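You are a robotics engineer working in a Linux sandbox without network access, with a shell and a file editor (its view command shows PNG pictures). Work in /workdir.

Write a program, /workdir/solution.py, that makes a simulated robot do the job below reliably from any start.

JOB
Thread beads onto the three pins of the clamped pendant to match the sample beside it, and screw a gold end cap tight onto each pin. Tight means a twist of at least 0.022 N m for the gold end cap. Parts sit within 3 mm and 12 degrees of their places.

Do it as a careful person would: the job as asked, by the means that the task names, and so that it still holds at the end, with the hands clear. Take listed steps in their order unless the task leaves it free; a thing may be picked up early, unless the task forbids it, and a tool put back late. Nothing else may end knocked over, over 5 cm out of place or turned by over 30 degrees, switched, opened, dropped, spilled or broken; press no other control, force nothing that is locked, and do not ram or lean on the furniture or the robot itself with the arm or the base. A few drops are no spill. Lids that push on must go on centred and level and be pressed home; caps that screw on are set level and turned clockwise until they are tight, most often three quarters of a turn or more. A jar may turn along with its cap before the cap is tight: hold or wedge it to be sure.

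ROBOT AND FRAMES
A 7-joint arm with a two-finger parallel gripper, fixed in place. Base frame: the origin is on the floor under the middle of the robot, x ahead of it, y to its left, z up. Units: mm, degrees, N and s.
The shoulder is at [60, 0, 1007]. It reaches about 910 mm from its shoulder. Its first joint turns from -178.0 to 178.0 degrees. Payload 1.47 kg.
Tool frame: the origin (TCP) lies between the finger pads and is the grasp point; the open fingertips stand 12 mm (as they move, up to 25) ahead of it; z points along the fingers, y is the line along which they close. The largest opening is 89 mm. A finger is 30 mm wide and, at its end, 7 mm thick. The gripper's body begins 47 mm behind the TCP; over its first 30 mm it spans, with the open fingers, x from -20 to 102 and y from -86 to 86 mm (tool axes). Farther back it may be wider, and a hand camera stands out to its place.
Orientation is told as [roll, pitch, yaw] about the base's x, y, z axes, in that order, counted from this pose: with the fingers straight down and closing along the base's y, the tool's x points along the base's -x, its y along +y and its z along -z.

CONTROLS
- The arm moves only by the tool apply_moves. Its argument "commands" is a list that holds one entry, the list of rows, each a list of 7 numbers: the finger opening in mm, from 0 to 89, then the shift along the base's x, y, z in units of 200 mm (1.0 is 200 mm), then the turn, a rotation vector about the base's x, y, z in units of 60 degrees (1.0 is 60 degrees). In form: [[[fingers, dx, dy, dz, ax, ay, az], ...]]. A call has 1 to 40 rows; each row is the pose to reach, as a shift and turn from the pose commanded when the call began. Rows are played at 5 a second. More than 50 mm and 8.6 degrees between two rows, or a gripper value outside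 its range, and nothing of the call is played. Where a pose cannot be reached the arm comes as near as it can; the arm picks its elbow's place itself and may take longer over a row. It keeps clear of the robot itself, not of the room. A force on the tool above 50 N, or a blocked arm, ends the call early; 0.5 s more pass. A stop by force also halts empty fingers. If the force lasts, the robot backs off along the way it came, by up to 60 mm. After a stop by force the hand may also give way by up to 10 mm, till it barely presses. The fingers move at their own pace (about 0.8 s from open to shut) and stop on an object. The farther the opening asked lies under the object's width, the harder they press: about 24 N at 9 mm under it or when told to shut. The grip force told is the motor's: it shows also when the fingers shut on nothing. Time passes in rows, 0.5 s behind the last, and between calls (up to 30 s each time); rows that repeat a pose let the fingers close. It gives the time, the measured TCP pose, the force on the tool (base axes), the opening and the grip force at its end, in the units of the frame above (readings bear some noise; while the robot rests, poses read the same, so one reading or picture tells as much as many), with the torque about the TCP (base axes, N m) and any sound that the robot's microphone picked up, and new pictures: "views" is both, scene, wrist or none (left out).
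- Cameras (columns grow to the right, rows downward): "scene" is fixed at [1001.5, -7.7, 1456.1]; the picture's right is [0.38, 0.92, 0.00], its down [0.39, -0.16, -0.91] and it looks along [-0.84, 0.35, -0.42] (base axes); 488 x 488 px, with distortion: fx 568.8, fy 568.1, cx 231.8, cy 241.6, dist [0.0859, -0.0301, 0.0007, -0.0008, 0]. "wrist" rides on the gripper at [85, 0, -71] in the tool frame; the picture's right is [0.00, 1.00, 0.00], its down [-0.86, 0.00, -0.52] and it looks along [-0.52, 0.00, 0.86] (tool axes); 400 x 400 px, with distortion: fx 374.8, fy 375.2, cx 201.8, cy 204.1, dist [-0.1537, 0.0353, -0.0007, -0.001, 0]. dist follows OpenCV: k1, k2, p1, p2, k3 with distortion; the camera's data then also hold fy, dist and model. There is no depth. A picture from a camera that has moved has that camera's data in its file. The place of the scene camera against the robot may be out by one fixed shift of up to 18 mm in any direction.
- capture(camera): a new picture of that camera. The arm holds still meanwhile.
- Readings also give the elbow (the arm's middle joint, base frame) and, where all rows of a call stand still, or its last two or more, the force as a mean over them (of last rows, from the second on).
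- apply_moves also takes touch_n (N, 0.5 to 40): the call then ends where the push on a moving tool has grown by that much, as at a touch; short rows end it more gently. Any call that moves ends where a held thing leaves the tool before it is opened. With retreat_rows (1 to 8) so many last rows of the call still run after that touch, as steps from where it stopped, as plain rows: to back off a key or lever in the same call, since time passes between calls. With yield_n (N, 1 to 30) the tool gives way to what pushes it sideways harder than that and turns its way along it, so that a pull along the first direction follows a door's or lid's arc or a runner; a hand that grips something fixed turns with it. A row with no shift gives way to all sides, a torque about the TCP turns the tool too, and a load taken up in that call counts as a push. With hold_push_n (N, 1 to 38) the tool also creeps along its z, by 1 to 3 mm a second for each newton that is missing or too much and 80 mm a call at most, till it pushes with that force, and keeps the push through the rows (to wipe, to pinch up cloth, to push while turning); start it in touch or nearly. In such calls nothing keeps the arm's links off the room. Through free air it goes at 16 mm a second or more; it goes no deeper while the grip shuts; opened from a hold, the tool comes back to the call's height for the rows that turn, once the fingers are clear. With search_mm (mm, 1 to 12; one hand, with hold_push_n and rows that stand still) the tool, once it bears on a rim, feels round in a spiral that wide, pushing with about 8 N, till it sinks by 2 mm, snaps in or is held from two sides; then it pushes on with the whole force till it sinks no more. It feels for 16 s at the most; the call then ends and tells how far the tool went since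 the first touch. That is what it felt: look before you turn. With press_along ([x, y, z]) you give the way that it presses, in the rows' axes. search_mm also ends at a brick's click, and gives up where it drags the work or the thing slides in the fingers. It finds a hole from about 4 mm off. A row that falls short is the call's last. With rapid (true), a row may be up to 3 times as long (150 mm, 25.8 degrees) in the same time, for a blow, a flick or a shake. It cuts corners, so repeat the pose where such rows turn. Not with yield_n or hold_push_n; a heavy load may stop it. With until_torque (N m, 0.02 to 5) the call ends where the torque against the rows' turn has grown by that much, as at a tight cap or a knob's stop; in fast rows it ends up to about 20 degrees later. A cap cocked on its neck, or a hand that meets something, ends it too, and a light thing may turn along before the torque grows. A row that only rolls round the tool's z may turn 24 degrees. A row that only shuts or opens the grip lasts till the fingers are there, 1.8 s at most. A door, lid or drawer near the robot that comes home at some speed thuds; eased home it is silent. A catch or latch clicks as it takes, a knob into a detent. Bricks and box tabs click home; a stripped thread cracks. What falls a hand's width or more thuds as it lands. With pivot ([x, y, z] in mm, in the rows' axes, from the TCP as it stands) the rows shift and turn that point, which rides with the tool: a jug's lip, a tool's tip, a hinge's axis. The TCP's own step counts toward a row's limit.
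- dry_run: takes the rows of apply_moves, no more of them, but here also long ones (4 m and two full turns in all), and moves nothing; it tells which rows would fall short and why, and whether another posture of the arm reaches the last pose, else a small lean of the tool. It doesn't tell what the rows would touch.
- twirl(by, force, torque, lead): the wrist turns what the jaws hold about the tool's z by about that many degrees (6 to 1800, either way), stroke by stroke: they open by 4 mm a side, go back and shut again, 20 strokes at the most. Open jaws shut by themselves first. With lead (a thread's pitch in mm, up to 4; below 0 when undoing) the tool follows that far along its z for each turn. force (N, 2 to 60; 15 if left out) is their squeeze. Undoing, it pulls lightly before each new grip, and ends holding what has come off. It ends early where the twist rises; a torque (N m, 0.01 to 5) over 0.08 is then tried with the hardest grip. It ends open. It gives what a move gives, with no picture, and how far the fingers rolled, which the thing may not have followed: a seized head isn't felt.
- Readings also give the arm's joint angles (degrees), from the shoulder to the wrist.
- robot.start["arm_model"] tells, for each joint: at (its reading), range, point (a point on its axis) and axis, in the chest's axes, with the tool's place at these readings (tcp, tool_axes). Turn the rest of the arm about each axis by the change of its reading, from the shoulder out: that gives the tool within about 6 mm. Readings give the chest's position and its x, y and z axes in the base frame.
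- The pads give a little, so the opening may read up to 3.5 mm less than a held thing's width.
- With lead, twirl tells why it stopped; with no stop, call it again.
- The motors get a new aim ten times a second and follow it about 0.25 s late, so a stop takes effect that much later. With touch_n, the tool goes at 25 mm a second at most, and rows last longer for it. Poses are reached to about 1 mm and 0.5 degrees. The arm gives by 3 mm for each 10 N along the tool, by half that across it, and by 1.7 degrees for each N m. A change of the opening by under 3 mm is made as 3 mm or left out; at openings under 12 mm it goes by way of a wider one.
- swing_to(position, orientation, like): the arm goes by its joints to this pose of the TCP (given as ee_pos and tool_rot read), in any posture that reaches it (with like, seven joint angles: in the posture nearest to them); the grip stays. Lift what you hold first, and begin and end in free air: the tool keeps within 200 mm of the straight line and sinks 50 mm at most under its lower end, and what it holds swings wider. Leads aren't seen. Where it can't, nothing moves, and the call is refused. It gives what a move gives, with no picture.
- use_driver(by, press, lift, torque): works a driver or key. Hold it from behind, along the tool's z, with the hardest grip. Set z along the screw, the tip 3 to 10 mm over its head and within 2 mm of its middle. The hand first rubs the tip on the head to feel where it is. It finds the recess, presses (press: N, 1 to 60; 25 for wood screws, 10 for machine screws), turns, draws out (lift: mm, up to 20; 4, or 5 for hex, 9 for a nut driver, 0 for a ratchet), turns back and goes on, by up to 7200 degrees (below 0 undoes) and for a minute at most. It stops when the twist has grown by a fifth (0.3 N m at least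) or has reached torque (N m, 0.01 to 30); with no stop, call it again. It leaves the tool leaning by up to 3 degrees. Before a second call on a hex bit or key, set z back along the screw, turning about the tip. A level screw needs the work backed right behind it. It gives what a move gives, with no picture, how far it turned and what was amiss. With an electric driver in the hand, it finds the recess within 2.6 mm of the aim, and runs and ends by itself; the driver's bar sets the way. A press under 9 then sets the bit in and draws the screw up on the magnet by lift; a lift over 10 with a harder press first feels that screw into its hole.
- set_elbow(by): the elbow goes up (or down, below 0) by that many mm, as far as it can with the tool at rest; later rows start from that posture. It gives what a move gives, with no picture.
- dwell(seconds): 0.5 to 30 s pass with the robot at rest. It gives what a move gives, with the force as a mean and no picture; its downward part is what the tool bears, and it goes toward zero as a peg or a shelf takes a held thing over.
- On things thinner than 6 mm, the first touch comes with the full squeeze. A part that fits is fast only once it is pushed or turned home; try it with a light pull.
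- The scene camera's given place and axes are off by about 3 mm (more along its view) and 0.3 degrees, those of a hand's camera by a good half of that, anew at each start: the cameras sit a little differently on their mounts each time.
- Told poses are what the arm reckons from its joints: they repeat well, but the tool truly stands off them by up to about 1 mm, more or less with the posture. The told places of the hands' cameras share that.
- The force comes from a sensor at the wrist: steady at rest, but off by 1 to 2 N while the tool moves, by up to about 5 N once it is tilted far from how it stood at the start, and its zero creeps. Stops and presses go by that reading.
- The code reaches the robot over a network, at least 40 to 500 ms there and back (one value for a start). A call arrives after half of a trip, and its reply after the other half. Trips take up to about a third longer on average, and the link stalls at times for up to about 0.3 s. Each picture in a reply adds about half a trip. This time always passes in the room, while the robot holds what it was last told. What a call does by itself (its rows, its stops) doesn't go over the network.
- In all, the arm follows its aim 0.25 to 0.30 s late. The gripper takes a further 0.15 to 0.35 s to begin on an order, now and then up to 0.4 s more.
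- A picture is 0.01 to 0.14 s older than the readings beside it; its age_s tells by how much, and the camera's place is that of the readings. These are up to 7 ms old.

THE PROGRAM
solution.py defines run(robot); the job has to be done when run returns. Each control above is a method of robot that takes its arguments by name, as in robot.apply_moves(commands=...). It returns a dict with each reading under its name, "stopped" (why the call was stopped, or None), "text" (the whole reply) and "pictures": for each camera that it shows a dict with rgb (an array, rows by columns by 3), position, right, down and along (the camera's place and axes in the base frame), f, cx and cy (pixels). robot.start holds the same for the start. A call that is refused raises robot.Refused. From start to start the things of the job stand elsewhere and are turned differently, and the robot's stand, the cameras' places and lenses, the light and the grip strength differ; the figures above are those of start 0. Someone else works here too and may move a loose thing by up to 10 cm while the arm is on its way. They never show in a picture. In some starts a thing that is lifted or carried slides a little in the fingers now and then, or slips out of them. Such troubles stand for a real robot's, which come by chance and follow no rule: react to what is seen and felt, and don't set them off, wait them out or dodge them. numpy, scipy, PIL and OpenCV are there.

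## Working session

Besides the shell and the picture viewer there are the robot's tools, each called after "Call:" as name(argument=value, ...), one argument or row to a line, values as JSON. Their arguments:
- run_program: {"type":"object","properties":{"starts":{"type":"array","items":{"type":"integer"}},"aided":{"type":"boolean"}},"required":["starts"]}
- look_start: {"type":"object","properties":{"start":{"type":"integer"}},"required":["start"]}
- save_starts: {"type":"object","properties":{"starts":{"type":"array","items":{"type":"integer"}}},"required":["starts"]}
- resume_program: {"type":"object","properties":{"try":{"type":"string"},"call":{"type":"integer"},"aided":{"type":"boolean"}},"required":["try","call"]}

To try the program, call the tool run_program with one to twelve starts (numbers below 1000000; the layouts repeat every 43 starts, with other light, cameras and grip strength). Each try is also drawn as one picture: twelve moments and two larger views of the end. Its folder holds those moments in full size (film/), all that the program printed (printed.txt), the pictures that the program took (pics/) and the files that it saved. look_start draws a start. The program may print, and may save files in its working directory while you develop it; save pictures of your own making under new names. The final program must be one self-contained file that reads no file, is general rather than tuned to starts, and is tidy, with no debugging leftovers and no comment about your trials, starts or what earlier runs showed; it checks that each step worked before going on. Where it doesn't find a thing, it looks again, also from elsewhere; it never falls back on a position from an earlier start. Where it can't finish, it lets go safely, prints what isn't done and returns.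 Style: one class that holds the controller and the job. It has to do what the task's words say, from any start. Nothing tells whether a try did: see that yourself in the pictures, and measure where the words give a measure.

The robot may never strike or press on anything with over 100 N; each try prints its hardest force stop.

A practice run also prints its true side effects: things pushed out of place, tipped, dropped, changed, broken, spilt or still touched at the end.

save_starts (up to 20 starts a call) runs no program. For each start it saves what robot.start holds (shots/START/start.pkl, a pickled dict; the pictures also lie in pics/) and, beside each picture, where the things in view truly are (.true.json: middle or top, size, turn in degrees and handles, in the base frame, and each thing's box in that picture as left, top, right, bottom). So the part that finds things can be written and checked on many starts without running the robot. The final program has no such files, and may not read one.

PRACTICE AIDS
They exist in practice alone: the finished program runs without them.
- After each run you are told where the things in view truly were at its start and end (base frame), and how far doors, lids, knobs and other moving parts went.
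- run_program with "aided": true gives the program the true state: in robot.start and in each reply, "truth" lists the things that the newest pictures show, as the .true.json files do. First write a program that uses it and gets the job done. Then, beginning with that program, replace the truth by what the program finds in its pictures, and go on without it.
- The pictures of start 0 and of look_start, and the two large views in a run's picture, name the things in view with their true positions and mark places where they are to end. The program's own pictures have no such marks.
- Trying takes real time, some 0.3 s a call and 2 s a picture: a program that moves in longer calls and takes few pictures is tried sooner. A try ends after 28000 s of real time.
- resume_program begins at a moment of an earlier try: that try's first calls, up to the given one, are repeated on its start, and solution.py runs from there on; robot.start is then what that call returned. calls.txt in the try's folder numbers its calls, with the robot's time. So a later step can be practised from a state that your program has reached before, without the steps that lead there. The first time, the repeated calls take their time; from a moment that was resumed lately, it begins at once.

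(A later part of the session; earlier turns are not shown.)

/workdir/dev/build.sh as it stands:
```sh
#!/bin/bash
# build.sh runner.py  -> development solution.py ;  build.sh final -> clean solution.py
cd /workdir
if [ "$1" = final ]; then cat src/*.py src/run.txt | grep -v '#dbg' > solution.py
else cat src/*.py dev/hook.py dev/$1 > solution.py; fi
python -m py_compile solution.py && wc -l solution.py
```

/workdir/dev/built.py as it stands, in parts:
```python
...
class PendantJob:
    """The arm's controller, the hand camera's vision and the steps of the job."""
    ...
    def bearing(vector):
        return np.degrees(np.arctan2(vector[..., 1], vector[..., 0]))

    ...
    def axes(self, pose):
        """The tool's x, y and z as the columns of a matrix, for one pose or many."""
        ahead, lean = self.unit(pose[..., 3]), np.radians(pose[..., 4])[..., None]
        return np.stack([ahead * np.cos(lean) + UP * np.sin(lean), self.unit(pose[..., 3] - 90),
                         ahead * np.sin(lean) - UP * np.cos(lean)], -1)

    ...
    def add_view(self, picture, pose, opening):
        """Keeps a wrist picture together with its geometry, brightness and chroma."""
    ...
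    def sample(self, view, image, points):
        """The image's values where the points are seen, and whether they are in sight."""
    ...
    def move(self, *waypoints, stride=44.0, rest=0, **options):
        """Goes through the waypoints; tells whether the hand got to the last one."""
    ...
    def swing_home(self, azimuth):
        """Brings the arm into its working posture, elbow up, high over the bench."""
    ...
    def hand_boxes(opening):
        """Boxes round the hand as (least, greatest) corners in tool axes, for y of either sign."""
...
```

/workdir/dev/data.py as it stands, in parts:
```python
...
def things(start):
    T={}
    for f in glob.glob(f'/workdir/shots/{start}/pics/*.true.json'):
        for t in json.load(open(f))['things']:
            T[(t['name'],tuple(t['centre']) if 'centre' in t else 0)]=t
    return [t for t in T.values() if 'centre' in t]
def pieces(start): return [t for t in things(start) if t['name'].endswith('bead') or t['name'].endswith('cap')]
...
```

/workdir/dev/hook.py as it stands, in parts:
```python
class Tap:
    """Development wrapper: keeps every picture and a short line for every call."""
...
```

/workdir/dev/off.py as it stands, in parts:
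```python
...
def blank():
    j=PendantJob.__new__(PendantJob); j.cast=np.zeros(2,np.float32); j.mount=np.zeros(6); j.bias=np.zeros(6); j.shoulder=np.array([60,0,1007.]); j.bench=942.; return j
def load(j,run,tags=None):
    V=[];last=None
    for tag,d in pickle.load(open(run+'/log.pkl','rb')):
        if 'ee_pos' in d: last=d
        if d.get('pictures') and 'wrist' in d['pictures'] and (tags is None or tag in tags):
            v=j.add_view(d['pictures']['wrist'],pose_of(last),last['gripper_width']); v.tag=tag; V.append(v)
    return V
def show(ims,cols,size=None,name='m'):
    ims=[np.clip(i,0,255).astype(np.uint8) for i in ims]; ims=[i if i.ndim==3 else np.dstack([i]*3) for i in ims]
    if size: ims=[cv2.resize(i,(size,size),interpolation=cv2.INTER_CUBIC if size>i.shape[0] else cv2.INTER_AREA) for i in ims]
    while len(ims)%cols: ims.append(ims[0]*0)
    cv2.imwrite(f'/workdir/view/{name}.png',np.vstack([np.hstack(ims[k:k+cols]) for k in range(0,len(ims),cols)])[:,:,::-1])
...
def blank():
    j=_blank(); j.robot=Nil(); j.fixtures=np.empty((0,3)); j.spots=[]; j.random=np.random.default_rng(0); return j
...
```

View /workdir/view/m.png

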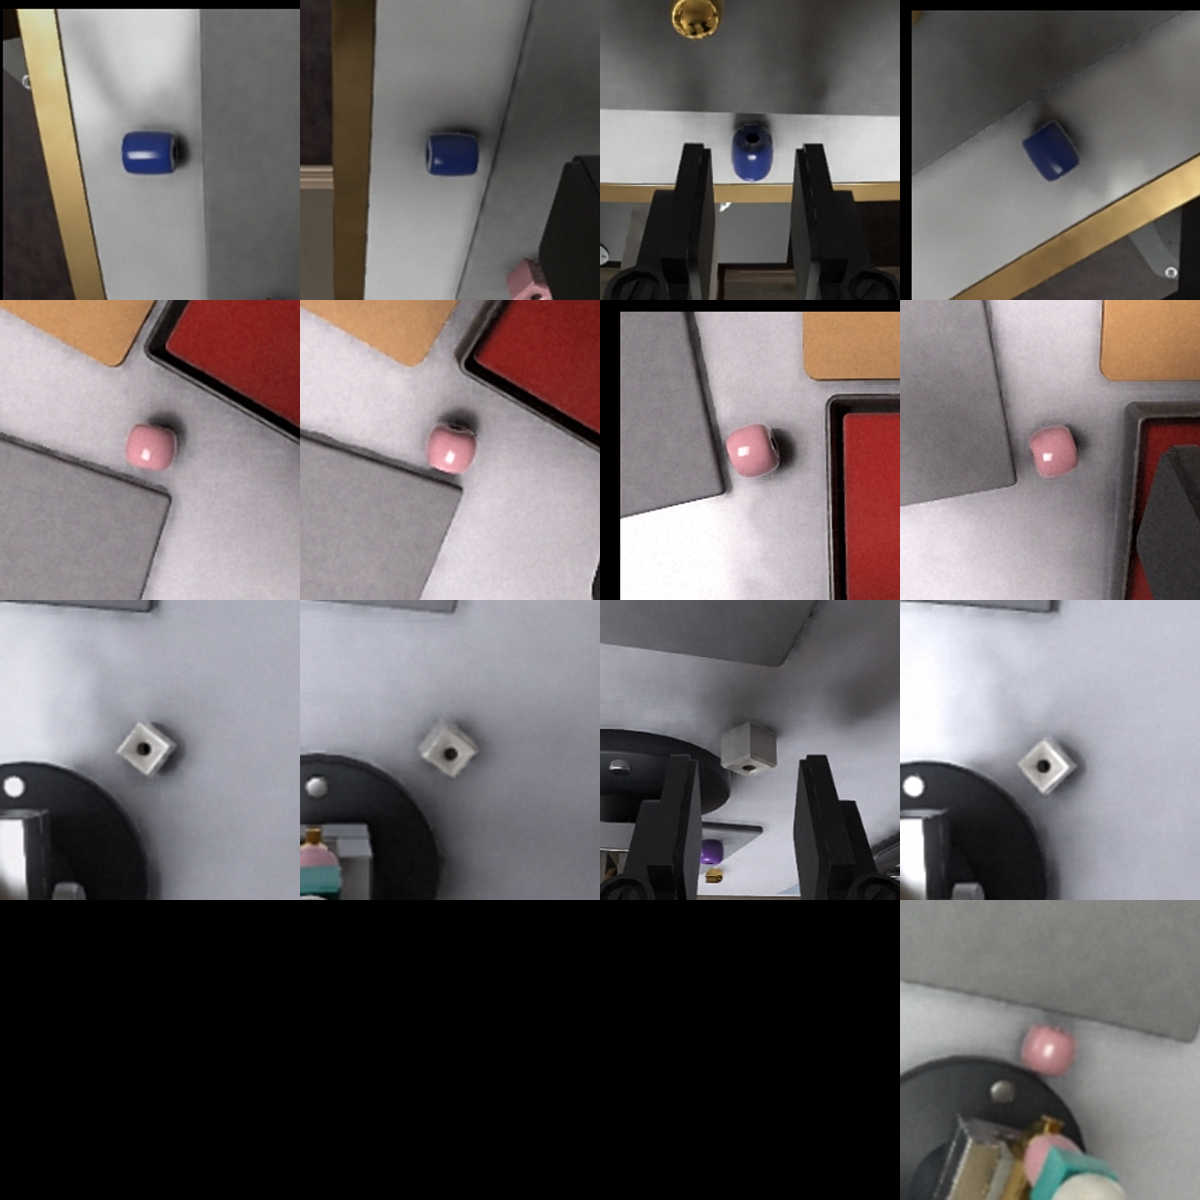

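```bash
cd /workdir; cat dev/data.py; ls shots | head -50 | tr '\n' ' '; ls shots/0 shots/0/pics; ls runs/021_start21/film | head -30; cat dev/t27.py
```

```text
import pickle, json, glob, numpy as np, cv2, sys
sys.path.insert(0,'/workdir/dev')
from cam import *
def things(start):
    T={}
    for f in glob.glob(f'/workdir/shots/{start}/pics/*.true.json'):
        for t in json.load(open(f))['things']:
            T[(t['name'],tuple(t['centre']) if 'centre' in t else 0)]=t
    return [t for t in T.values() if 'centre' in t]
def pieces(start): return [t for t in things(start) if t['name'].endswith('bead') or t['name'].endswith('cap')]
def views(run,tags=None):
    L=pickle.load(open(run+'/log.pkl','rb'))
    return [(tag,Cam(d['pictures']['wrist'])) for tag,d in L if d.get('pictures') and 'wrist' in d['pictures'] and (tags is None or tag in tags)]
0 1 10 11 12 13 14 15 16 17 18 19 2 20 21 22 23 24 25 26 27 28 29 3 30 31 32 33 34 35 36 37 38 39 4 40 41 42 43 44 5 6 7 8 86 9 shots/0:
pics
start.pkl

shots/0/pics:
000_scene.json
000_scene.png
000_scene.true.json
000_wrist.json
000_wrist.png
000_wrist.true.json
00_0s.png
01_28s.png
02_53s.png
03_87s.png
04_121s.png
05_156s.png
06_202s.png
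07_263s.png
08_335s.png
09_440s.png
10_544s.png
11_672s.png
from off import *
for run in sys.argv[1:]:
    j=setup2(run); print(run)
    m=re.findall(r'# placed \[(.*?)\] (\S+)',j.log)[-1]; j.model.place=nums(m[0]); j.model.turn=float(m[1]); j.fixtures=j.fixtures[:0]; j.add_fixture(j.clamp,CLAMP_BLOCKS); j.add_fixture(j.model,SAMPLE_BLOCKS)
    L=[l for l in j.log.split('\n') if l.startswith('# ')]
    for k,l in enumerate(L):
        if l.startswith('# grip '):
            m=re.match(r'# inspect (\w+) \[(.*?)\] (\w+) (\w+) \[(.*?)\] (\S+)',L[k-1]); ks=[int(x.split()[2]) for x in L[k-3:k-1]]
            if 'True' in l and os.environ.get('ALL') is None: continue
            V=mk(j,[j.rs[i] for i in ks]); j.pose=V[-1].pose
            p=SimpleNamespace(shape=m[3],stance=m[4],guess=nums(m[5]),ground=j.bench+float(m[6]),views=V,spot=SimpleNamespace(colour=m[1],tried=[]))
            print(m[1],m[3],m[4],l); t=time.time()
            try: j.plan_grip(p)
            except RuntimeError as e: print(e)
            print('    ',round(time.time()-t,1))
```

View /workdir/runs/021_start21/film.png

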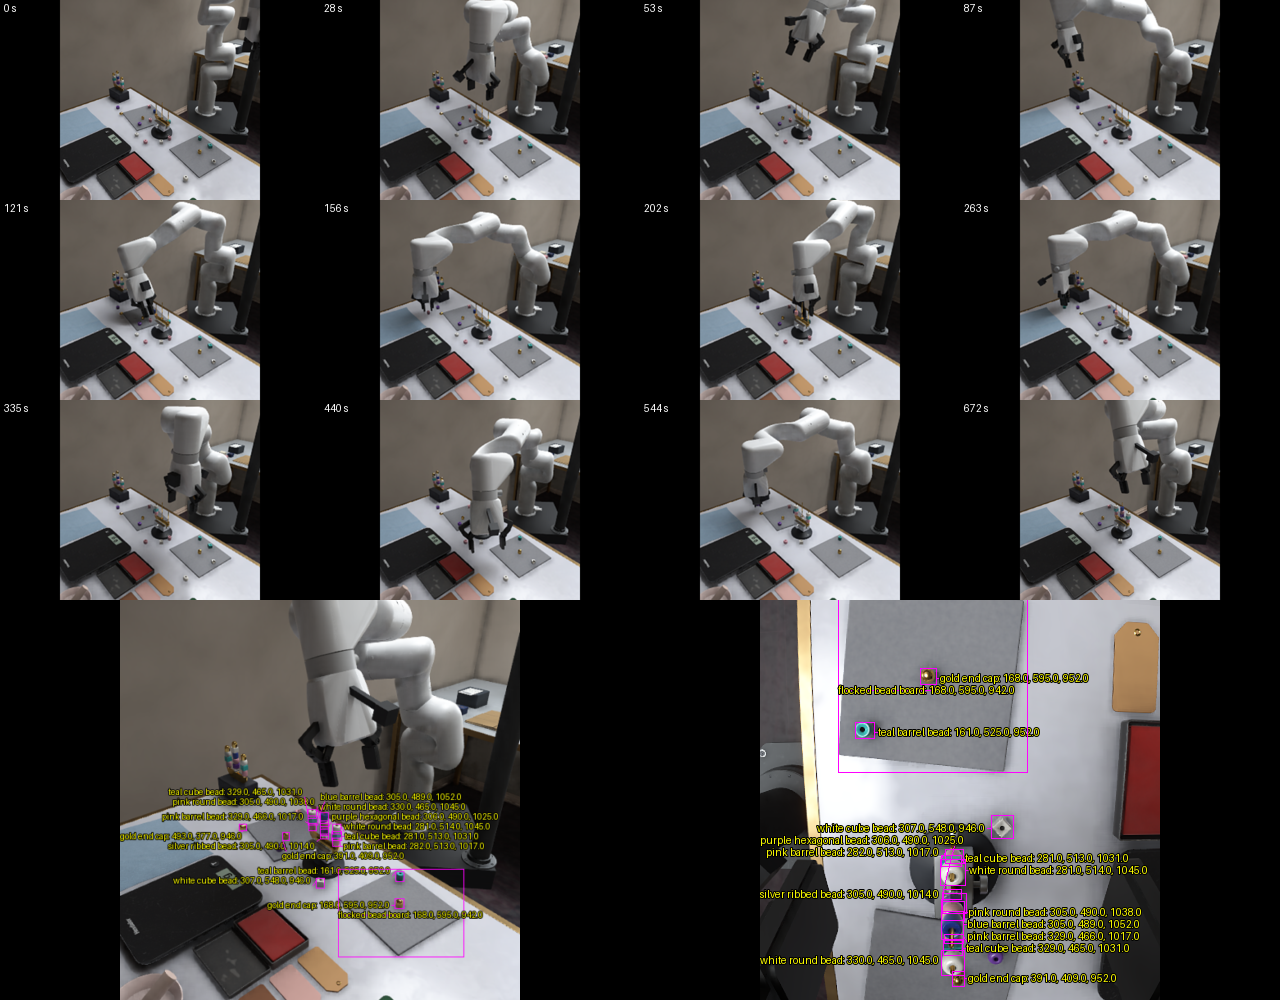

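```bash
cd /workdir; cat > dev/r9.py <<'EOF'


def run(robot):
    import pickle
    j = PendantJob(Tap(robot)); j.robot.job = j
    sc = robot.start['pictures']['scene']; c = np.array(sc['position']); out = []
    p = np.array([600., 150., 1270.]); b = j.bearing(c - p)
    j.swing_home(20)
    for h, op in ((b + 90, 25), (b, 25), (b - 90, 25), (b + 150, 25), (b, 14)):
        j.opening = op
        j.move(np.array([*p, h, 0]), rest=3, views='scene')
        out.append((j.reply['pictures']['scene'], j.pose, j.width))
    pickle.dump(out, open('hand.pkl', 'wb'))
EOF
dev/build.sh r9.py
```

```text
1460 solution.py
```

Call:
run_program(
  starts=[0],
  aided=true,
)

```text
start 0: the program crashed; ended at 8 s after 4 calls; force stops 0; side effects: none; picture: runs/022_start0/film.png
truly, at the start (base frame, mm): pink barrel bead middle [320.0, 232.0, 952.0], turned -29.0 degrees; teal cube bead middle [95.0, 334.0, 946.0], turned 38.0 degrees; white round bead middle [408.0, 348.0, 947.0], turned -165.0 degrees; silver ribbed bead middle [107.0, 467.0, 949.0], turned -78.0 degrees; purple hexagonal bead middle [412.0, 138.0, 949.0], turned 162.0 degrees; pink round bead middle [319.0, 397.0, 947.0], turned -4.0 degrees; blue barrel bead middle [288.0, 183.0, 952.0], turned -40.0 degrees; white cube bead middle [163.0, 501.0, 951.0], turned 158.0 degrees; pink barrel bead middle [327.0, 349.0, 947.0], turned -70.0 degrees; teal cube bead middle [176.0, 256.0, 946.0], turned 142.0 degrees; white round bead middle [61.0, 484.0, 947.0], turned 3.0 degrees; gold end cap middle [157.0, 419.0, 952.0], turned -45.0 degrees; gold end cap middle [480.0, 269.0, 947.0], turned 170.0 degrees; gold end cap middle [353.0, 195.0, 952.0], turned -49.0 degrees; sample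 pendant stand middle [426.0, 42.0, 1014.0], turned -51.0 degrees; pink cube bead middle [348.0, 124.0, 951.0], turned -29.0 degrees
truly, at the end (base frame, mm): pink barrel bead middle [320.0, 232.0, 952.0], turned -29.0 degrees; teal cube bead middle [95.0, 334.0, 946.0], turned 38.0 degrees; white round bead middle [408.0, 348.0, 947.0], turned -165.0 degrees; silver ribbed bead middle [107.0, 467.0, 949.0], turned -78.0 degrees; purple hexagonal bead middle [412.0, 138.0, 949.0], turned 162.0 degrees; pink round bead middle [319.0, 397.0, 947.0], turned -4.0 degrees; blue barrel bead middle [288.0, 183.0, 952.0], turned -40.0 degrees; white cube bead middle [163.0, 501.0, 951.0], turned 158.0 degrees; pink barrel bead middle [327.0, 349.0, 947.0], turned -70.0 degrees; teal cube bead middle [176.0, 256.0, 946.0], turned 142.0 degrees; white round bead middle [61.0, 484.0, 947.0], turned 3.0 degrees; gold end cap middle [157.0, 419.0, 952.0], turned -45.0 degrees; gold end cap middle [480.0, 269.0, 947.0], turned 170.0 degrees; gold end cap middle [353.0, 195.0, 952.0], turned -49.0 degrees; sample pendant stand middle [426.0, 42.0, 1014.0], turned -51.0 degrees; polishing cloth middle [640.0, 290.0, 941.0], its own corners [[496.0, 293.0, 941.0], [631.0, 150.0, 941.0], [776.0, 285.0, 941.0], [641.0, 429.0, 941.0]], 100% lying open
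Traceback (most recent call last):
  File "solution.py", line 1459, in run
    out.append((j.reply['pictures']['scene'], j.pose, j.width))
                ~~~~~~~~~~~~~~~~~~~^^^^^^^^^
KeyError: 'scene'
```

```bash
cd /workdir; cut -c1-300 runs/022_start0/calls.log; sed -i 's/600., 150., 1270./520., 170., 1220./; s/, rest=3, views=.scene.)/, rest=3)/; s/j.reply\[.pictures.\]/robot.capture(camera="scene")["pictures"]/' dev/r9.py; dev/build.sh r9.py
```

```text
1 swing  {'position': [448.5588084051048, 141.49663456825564, 1242.3628852827953], 'like': [20.0, -20.0, 0.0, 90.0, 0.0, 80.0, 0.0], 'orientation': [0.0, 31.0, -160.0]} t=3.3 p=[448.8, 141.4, 1242.3] r=[-0.2, 30.8, -160.0] F=[0.2, -0.3, 0.1] T=[0.04, 0.02, 0.01] w=88.7/0.1 j=[-1, -32, 13, 112, 12, 6
2 apply 11  t=5.5 p=[562.2, 147.8, 1262.6] r=[0.2, 7.7, -123.5] F=[-0.1, -0.6, 0.1] T=[0.09, 0.01, 0.01] w=24.8/0.1 j=[9, 29, 13, 26, -2, 119, -38] e=1238  out of reach, approached as far as the arm can: row 7 (row 7: the arm is stretched; short by 20.0 mm and 7.0 degrees) 
3 apply 14  t=6.8 p=[563.9, 147.7, 1261.8] r=[0.0, 7.4, -130.8] F=[0.1, -0.1, 0.0] T=[0.01, 0.01, 0.0] w=24.8/0.0 j=[11, 33, 11, 19, -3, 122, -31] e=1225  out of reach, approached as far as the arm can: row 2 (row 2: the arm is stretched; short by 6.0 mm and 7.0 degrees) 
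4 apply 14  t=8.1 p=[565.9, 147.8, 1261.0] r=[0.1, 6.7, -144.9] F=[0.0, 0.0, 0.0] T=[-0.01, 0.0, -0.01] w=24.8/0.0 j=[13, 33, 9, 19, -4, 122, -17] e=1226  out of reach, approached as far as the arm can: row 3 (row 3: the arm is stretched; short by 3.0 mm and 7.0 degrees) 
1460 solution.py
```

Call:
run_program(
  starts=[0],
  aided=true,
)

```text
start 0: the program ran to its end; ended at 31 s after 14 calls; force stops 0; side effects: none; picture: runs/023_start0/film.png
truly, at the start (base frame, mm): pink barrel bead middle [320.0, 232.0, 952.0], turned -29.0 degrees; teal cube bead middle [95.0, 334.0, 946.0], turned 38.0 degrees; white round bead middle [408.0, 348.0, 947.0], turned -165.0 degrees; silver ribbed bead middle [107.0, 467.0, 949.0], turned -78.0 degrees; purple hexagonal bead middle [412.0, 138.0, 949.0], turned 162.0 degrees; pink round bead middle [319.0, 397.0, 947.0], turned -4.0 degrees; blue barrel bead middle [288.0, 183.0, 952.0], turned -40.0 degrees; white cube bead middle [163.0, 501.0, 951.0], turned 158.0 degrees; pink barrel bead middle [327.0, 349.0, 947.0], turned -70.0 degrees; teal cube bead middle [176.0, 256.0, 946.0], turned 142.0 degrees; white round bead middle [61.0, 484.0, 947.0], turned 3.0 degrees; gold end cap middle [157.0, 419.0, 952.0], turned -45.0 degrees; gold end cap middle [480.0, 269.0, 947.0], turned 170.0 degrees; gold end cap middle [353.0, 195.0, 952.0], turned -49.0 degrees; sample pendant stand middle [426.0, 42.0, 1014.0], turned -51.0 degrees; pink cube bead middle [348.0, 124.0, 951.0], turned -29.0 degrees
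truly, at the end (base frame, mm): pink barrel bead middle [320.0, 232.0, 952.0], turned -29.0 degrees; teal cube bead middle [95.0, 334.0, 946.0], turned 38.0 degrees; white round bead middle [408.0, 348.0, 947.0], turned -165.0 degrees; silver ribbed bead middle [107.0, 467.0, 949.0], turned -78.0 degrees; purple hexagonal bead middle [412.0, 138.0, 949.0], turned 162.0 degrees; pink round bead middle [319.0, 397.0, 947.0], turned -4.0 degrees; blue barrel bead middle [288.0, 183.0, 952.0], turned -40.0 degrees; white cube bead middle [163.0, 501.0, 951.0], turned 158.0 degrees; pink barrel bead middle [327.0, 349.0, 947.0], turned -70.0 degrees; teal cube bead middle [176.0, 256.0, 946.0], turned 142.0 degrees; white round bead middle [61.0, 484.0, 947.0], turned 3.0 degrees; gold end cap middle [157.0, 419.0, 952.0], turned -45.0 degrees; gold end cap middle [480.0, 269.0, 947.0], turned 170.0 degrees; gold end cap middle [353.0, 195.0, 952.0], turned -49.0 degrees; sample pendant stand middle [426.0, 42.0, 1014.0], turned -51.0 degrees; bench scale tare button middle [477.0, 349.0, 959.0], slid to -0.0 (shut 0.0, open 2.0)
truly, parts that move: bench scale tare button slides from 0 (shut) to 2 (open) mm: -0 at the start, -0 to -0 on the way, -0 at the end
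```

```bash
cd /workdir/dev; cat > t33.py <<'EOF'
from off import *
out=pickle.load(open('/workdir/runs/023_start0/hand.pkl','rb')); j=blank(); ims=[]
for k in (0,2,1):
    pic,pose,w=out[k]; v=j.add_view(pic,pose,w); T=j.axes(pose); side=k!=1
    a=np.arange(-110,110,0.5); z=np.arange(-200,40,0.5); A,Z=np.meshgrid(a,z)
    P=pose[:3]+A[...,None]*T[:,0 if side else 1]+Z[...,None]*T[:,2]
    im=np.clip(j.sample(v,v.rgb,P)[0]*1.3,0,255).astype(np.uint8).copy()
    for lo,hi in j.hand_boxes(w):
        x0,x1=(lo[0],hi[0]) if side else (-hi[1],hi[1])
        cv2.rectangle(im,(int((x0+110)*2),int((lo[2]+200)*2)),(int((x1+110)*2),int((hi[2]+200)*2)),(0,255,0),1)
    ims.append(im); print(pose,w)
show(ims,3)
EOF
python t33.py
```

```text
[ 520.2  170.1 1219.7   69.5    0.2] 24.8
[ 520.1  170.2 1220.1 -110.     0.1] 24.8
[ 519.9  170.  1220.   -20.3    0.1] 24.8
```

View /workdir/view/m.png

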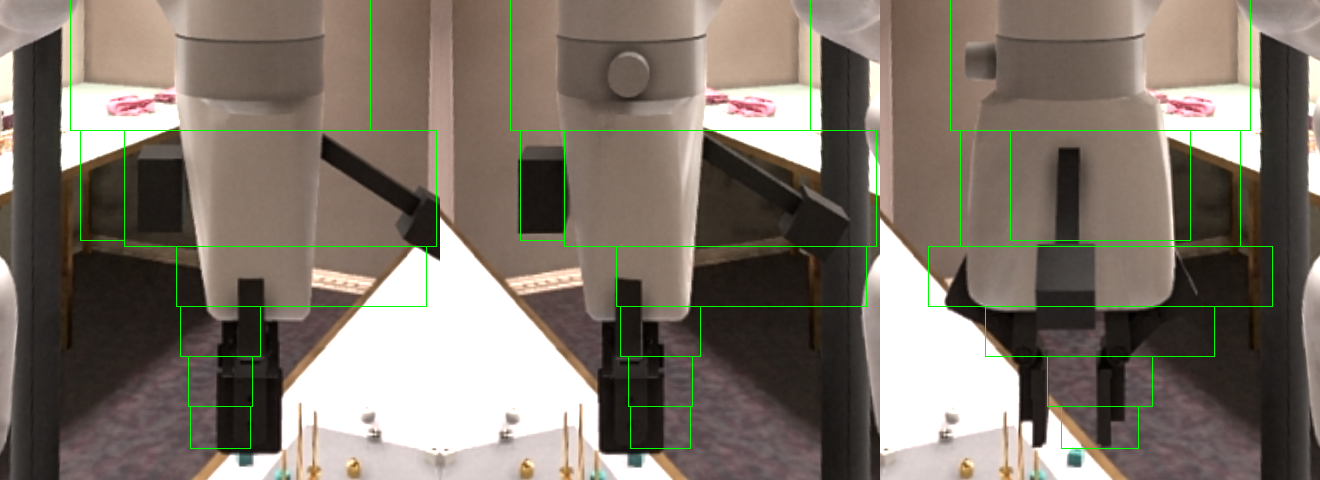

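```bash
cd /workdir/dev; cat > t34.py <<'EOF'
from data import *
import collections
D=collections.defaultdict(list)
for s in range(43):
    P=np.array([t['centre'] for t in pieces(s)])
    for t in things(s):
        if t['name'].endswith(('bead','cap')): continue
        c=np.array(t['centre']); D[t['name']].append((np.linalg.norm(P[:,:2]-c[:2],axis=1).min(),s,c[2],t.get('size'),np.linalg.norm(c[:2]-[60,0])))
for n,L in D.items():
    L.sort(key=lambda x:x[0]); print(n,len(L),L[0][2],L[0][3],[(round(a[0]),a[1]) for a in L[:3]],'minR',round(min(a[4] for a in L)))
print([len(pieces(s)) for s in range(43)])
print([t for t in things(0) if 'clamp' in t['name'] or 'board' in t['name'] or 'pendant' in t['name']])
EOF
python t34.py
```

```text
sample pendant stand 9 1014.0 [90.0, 60.0, 148.0] [(71, 4), (80, 28), (93, 41)] minR 365
flocked bead board 29 942.0 [150.0, 150.0, 5.0] [(0, 1), (0, 6), (0, 11)] minR 366
[15, 15, 15, 15, 15, 15, 15, 16, 15, 16, 15, 15, 15, 15, 15, 16, 14, 15, 15, 16, 15, 15, 15, 15, 15, 15, 15, 15, 15, 14, 15, 15, 15, 15, 16, 15, 15, 14, 15, 14, 15, 15, 15]
[{'name': 'sample pendant stand', 'centre': [426.0, 42.0, 1014.0], 'size': [90.0, 60.0, 148.0], 'yaw': -51.0, 'tilt': 0, 'foot_top_z': [940.0, 1088.0], 'box': [54, 323, 143, 456]}]
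```

```bash
cd /workdir/dev; python - <<'EOF'
from off import *
ims=[cv2.imread(f'/workdir/shots/{s}/pics/000_scene.png')[:,:,::-1] for s in (23,39,21,4,26,31)]
show(ims,3,420)
EOF
```

```text
(no output)
```

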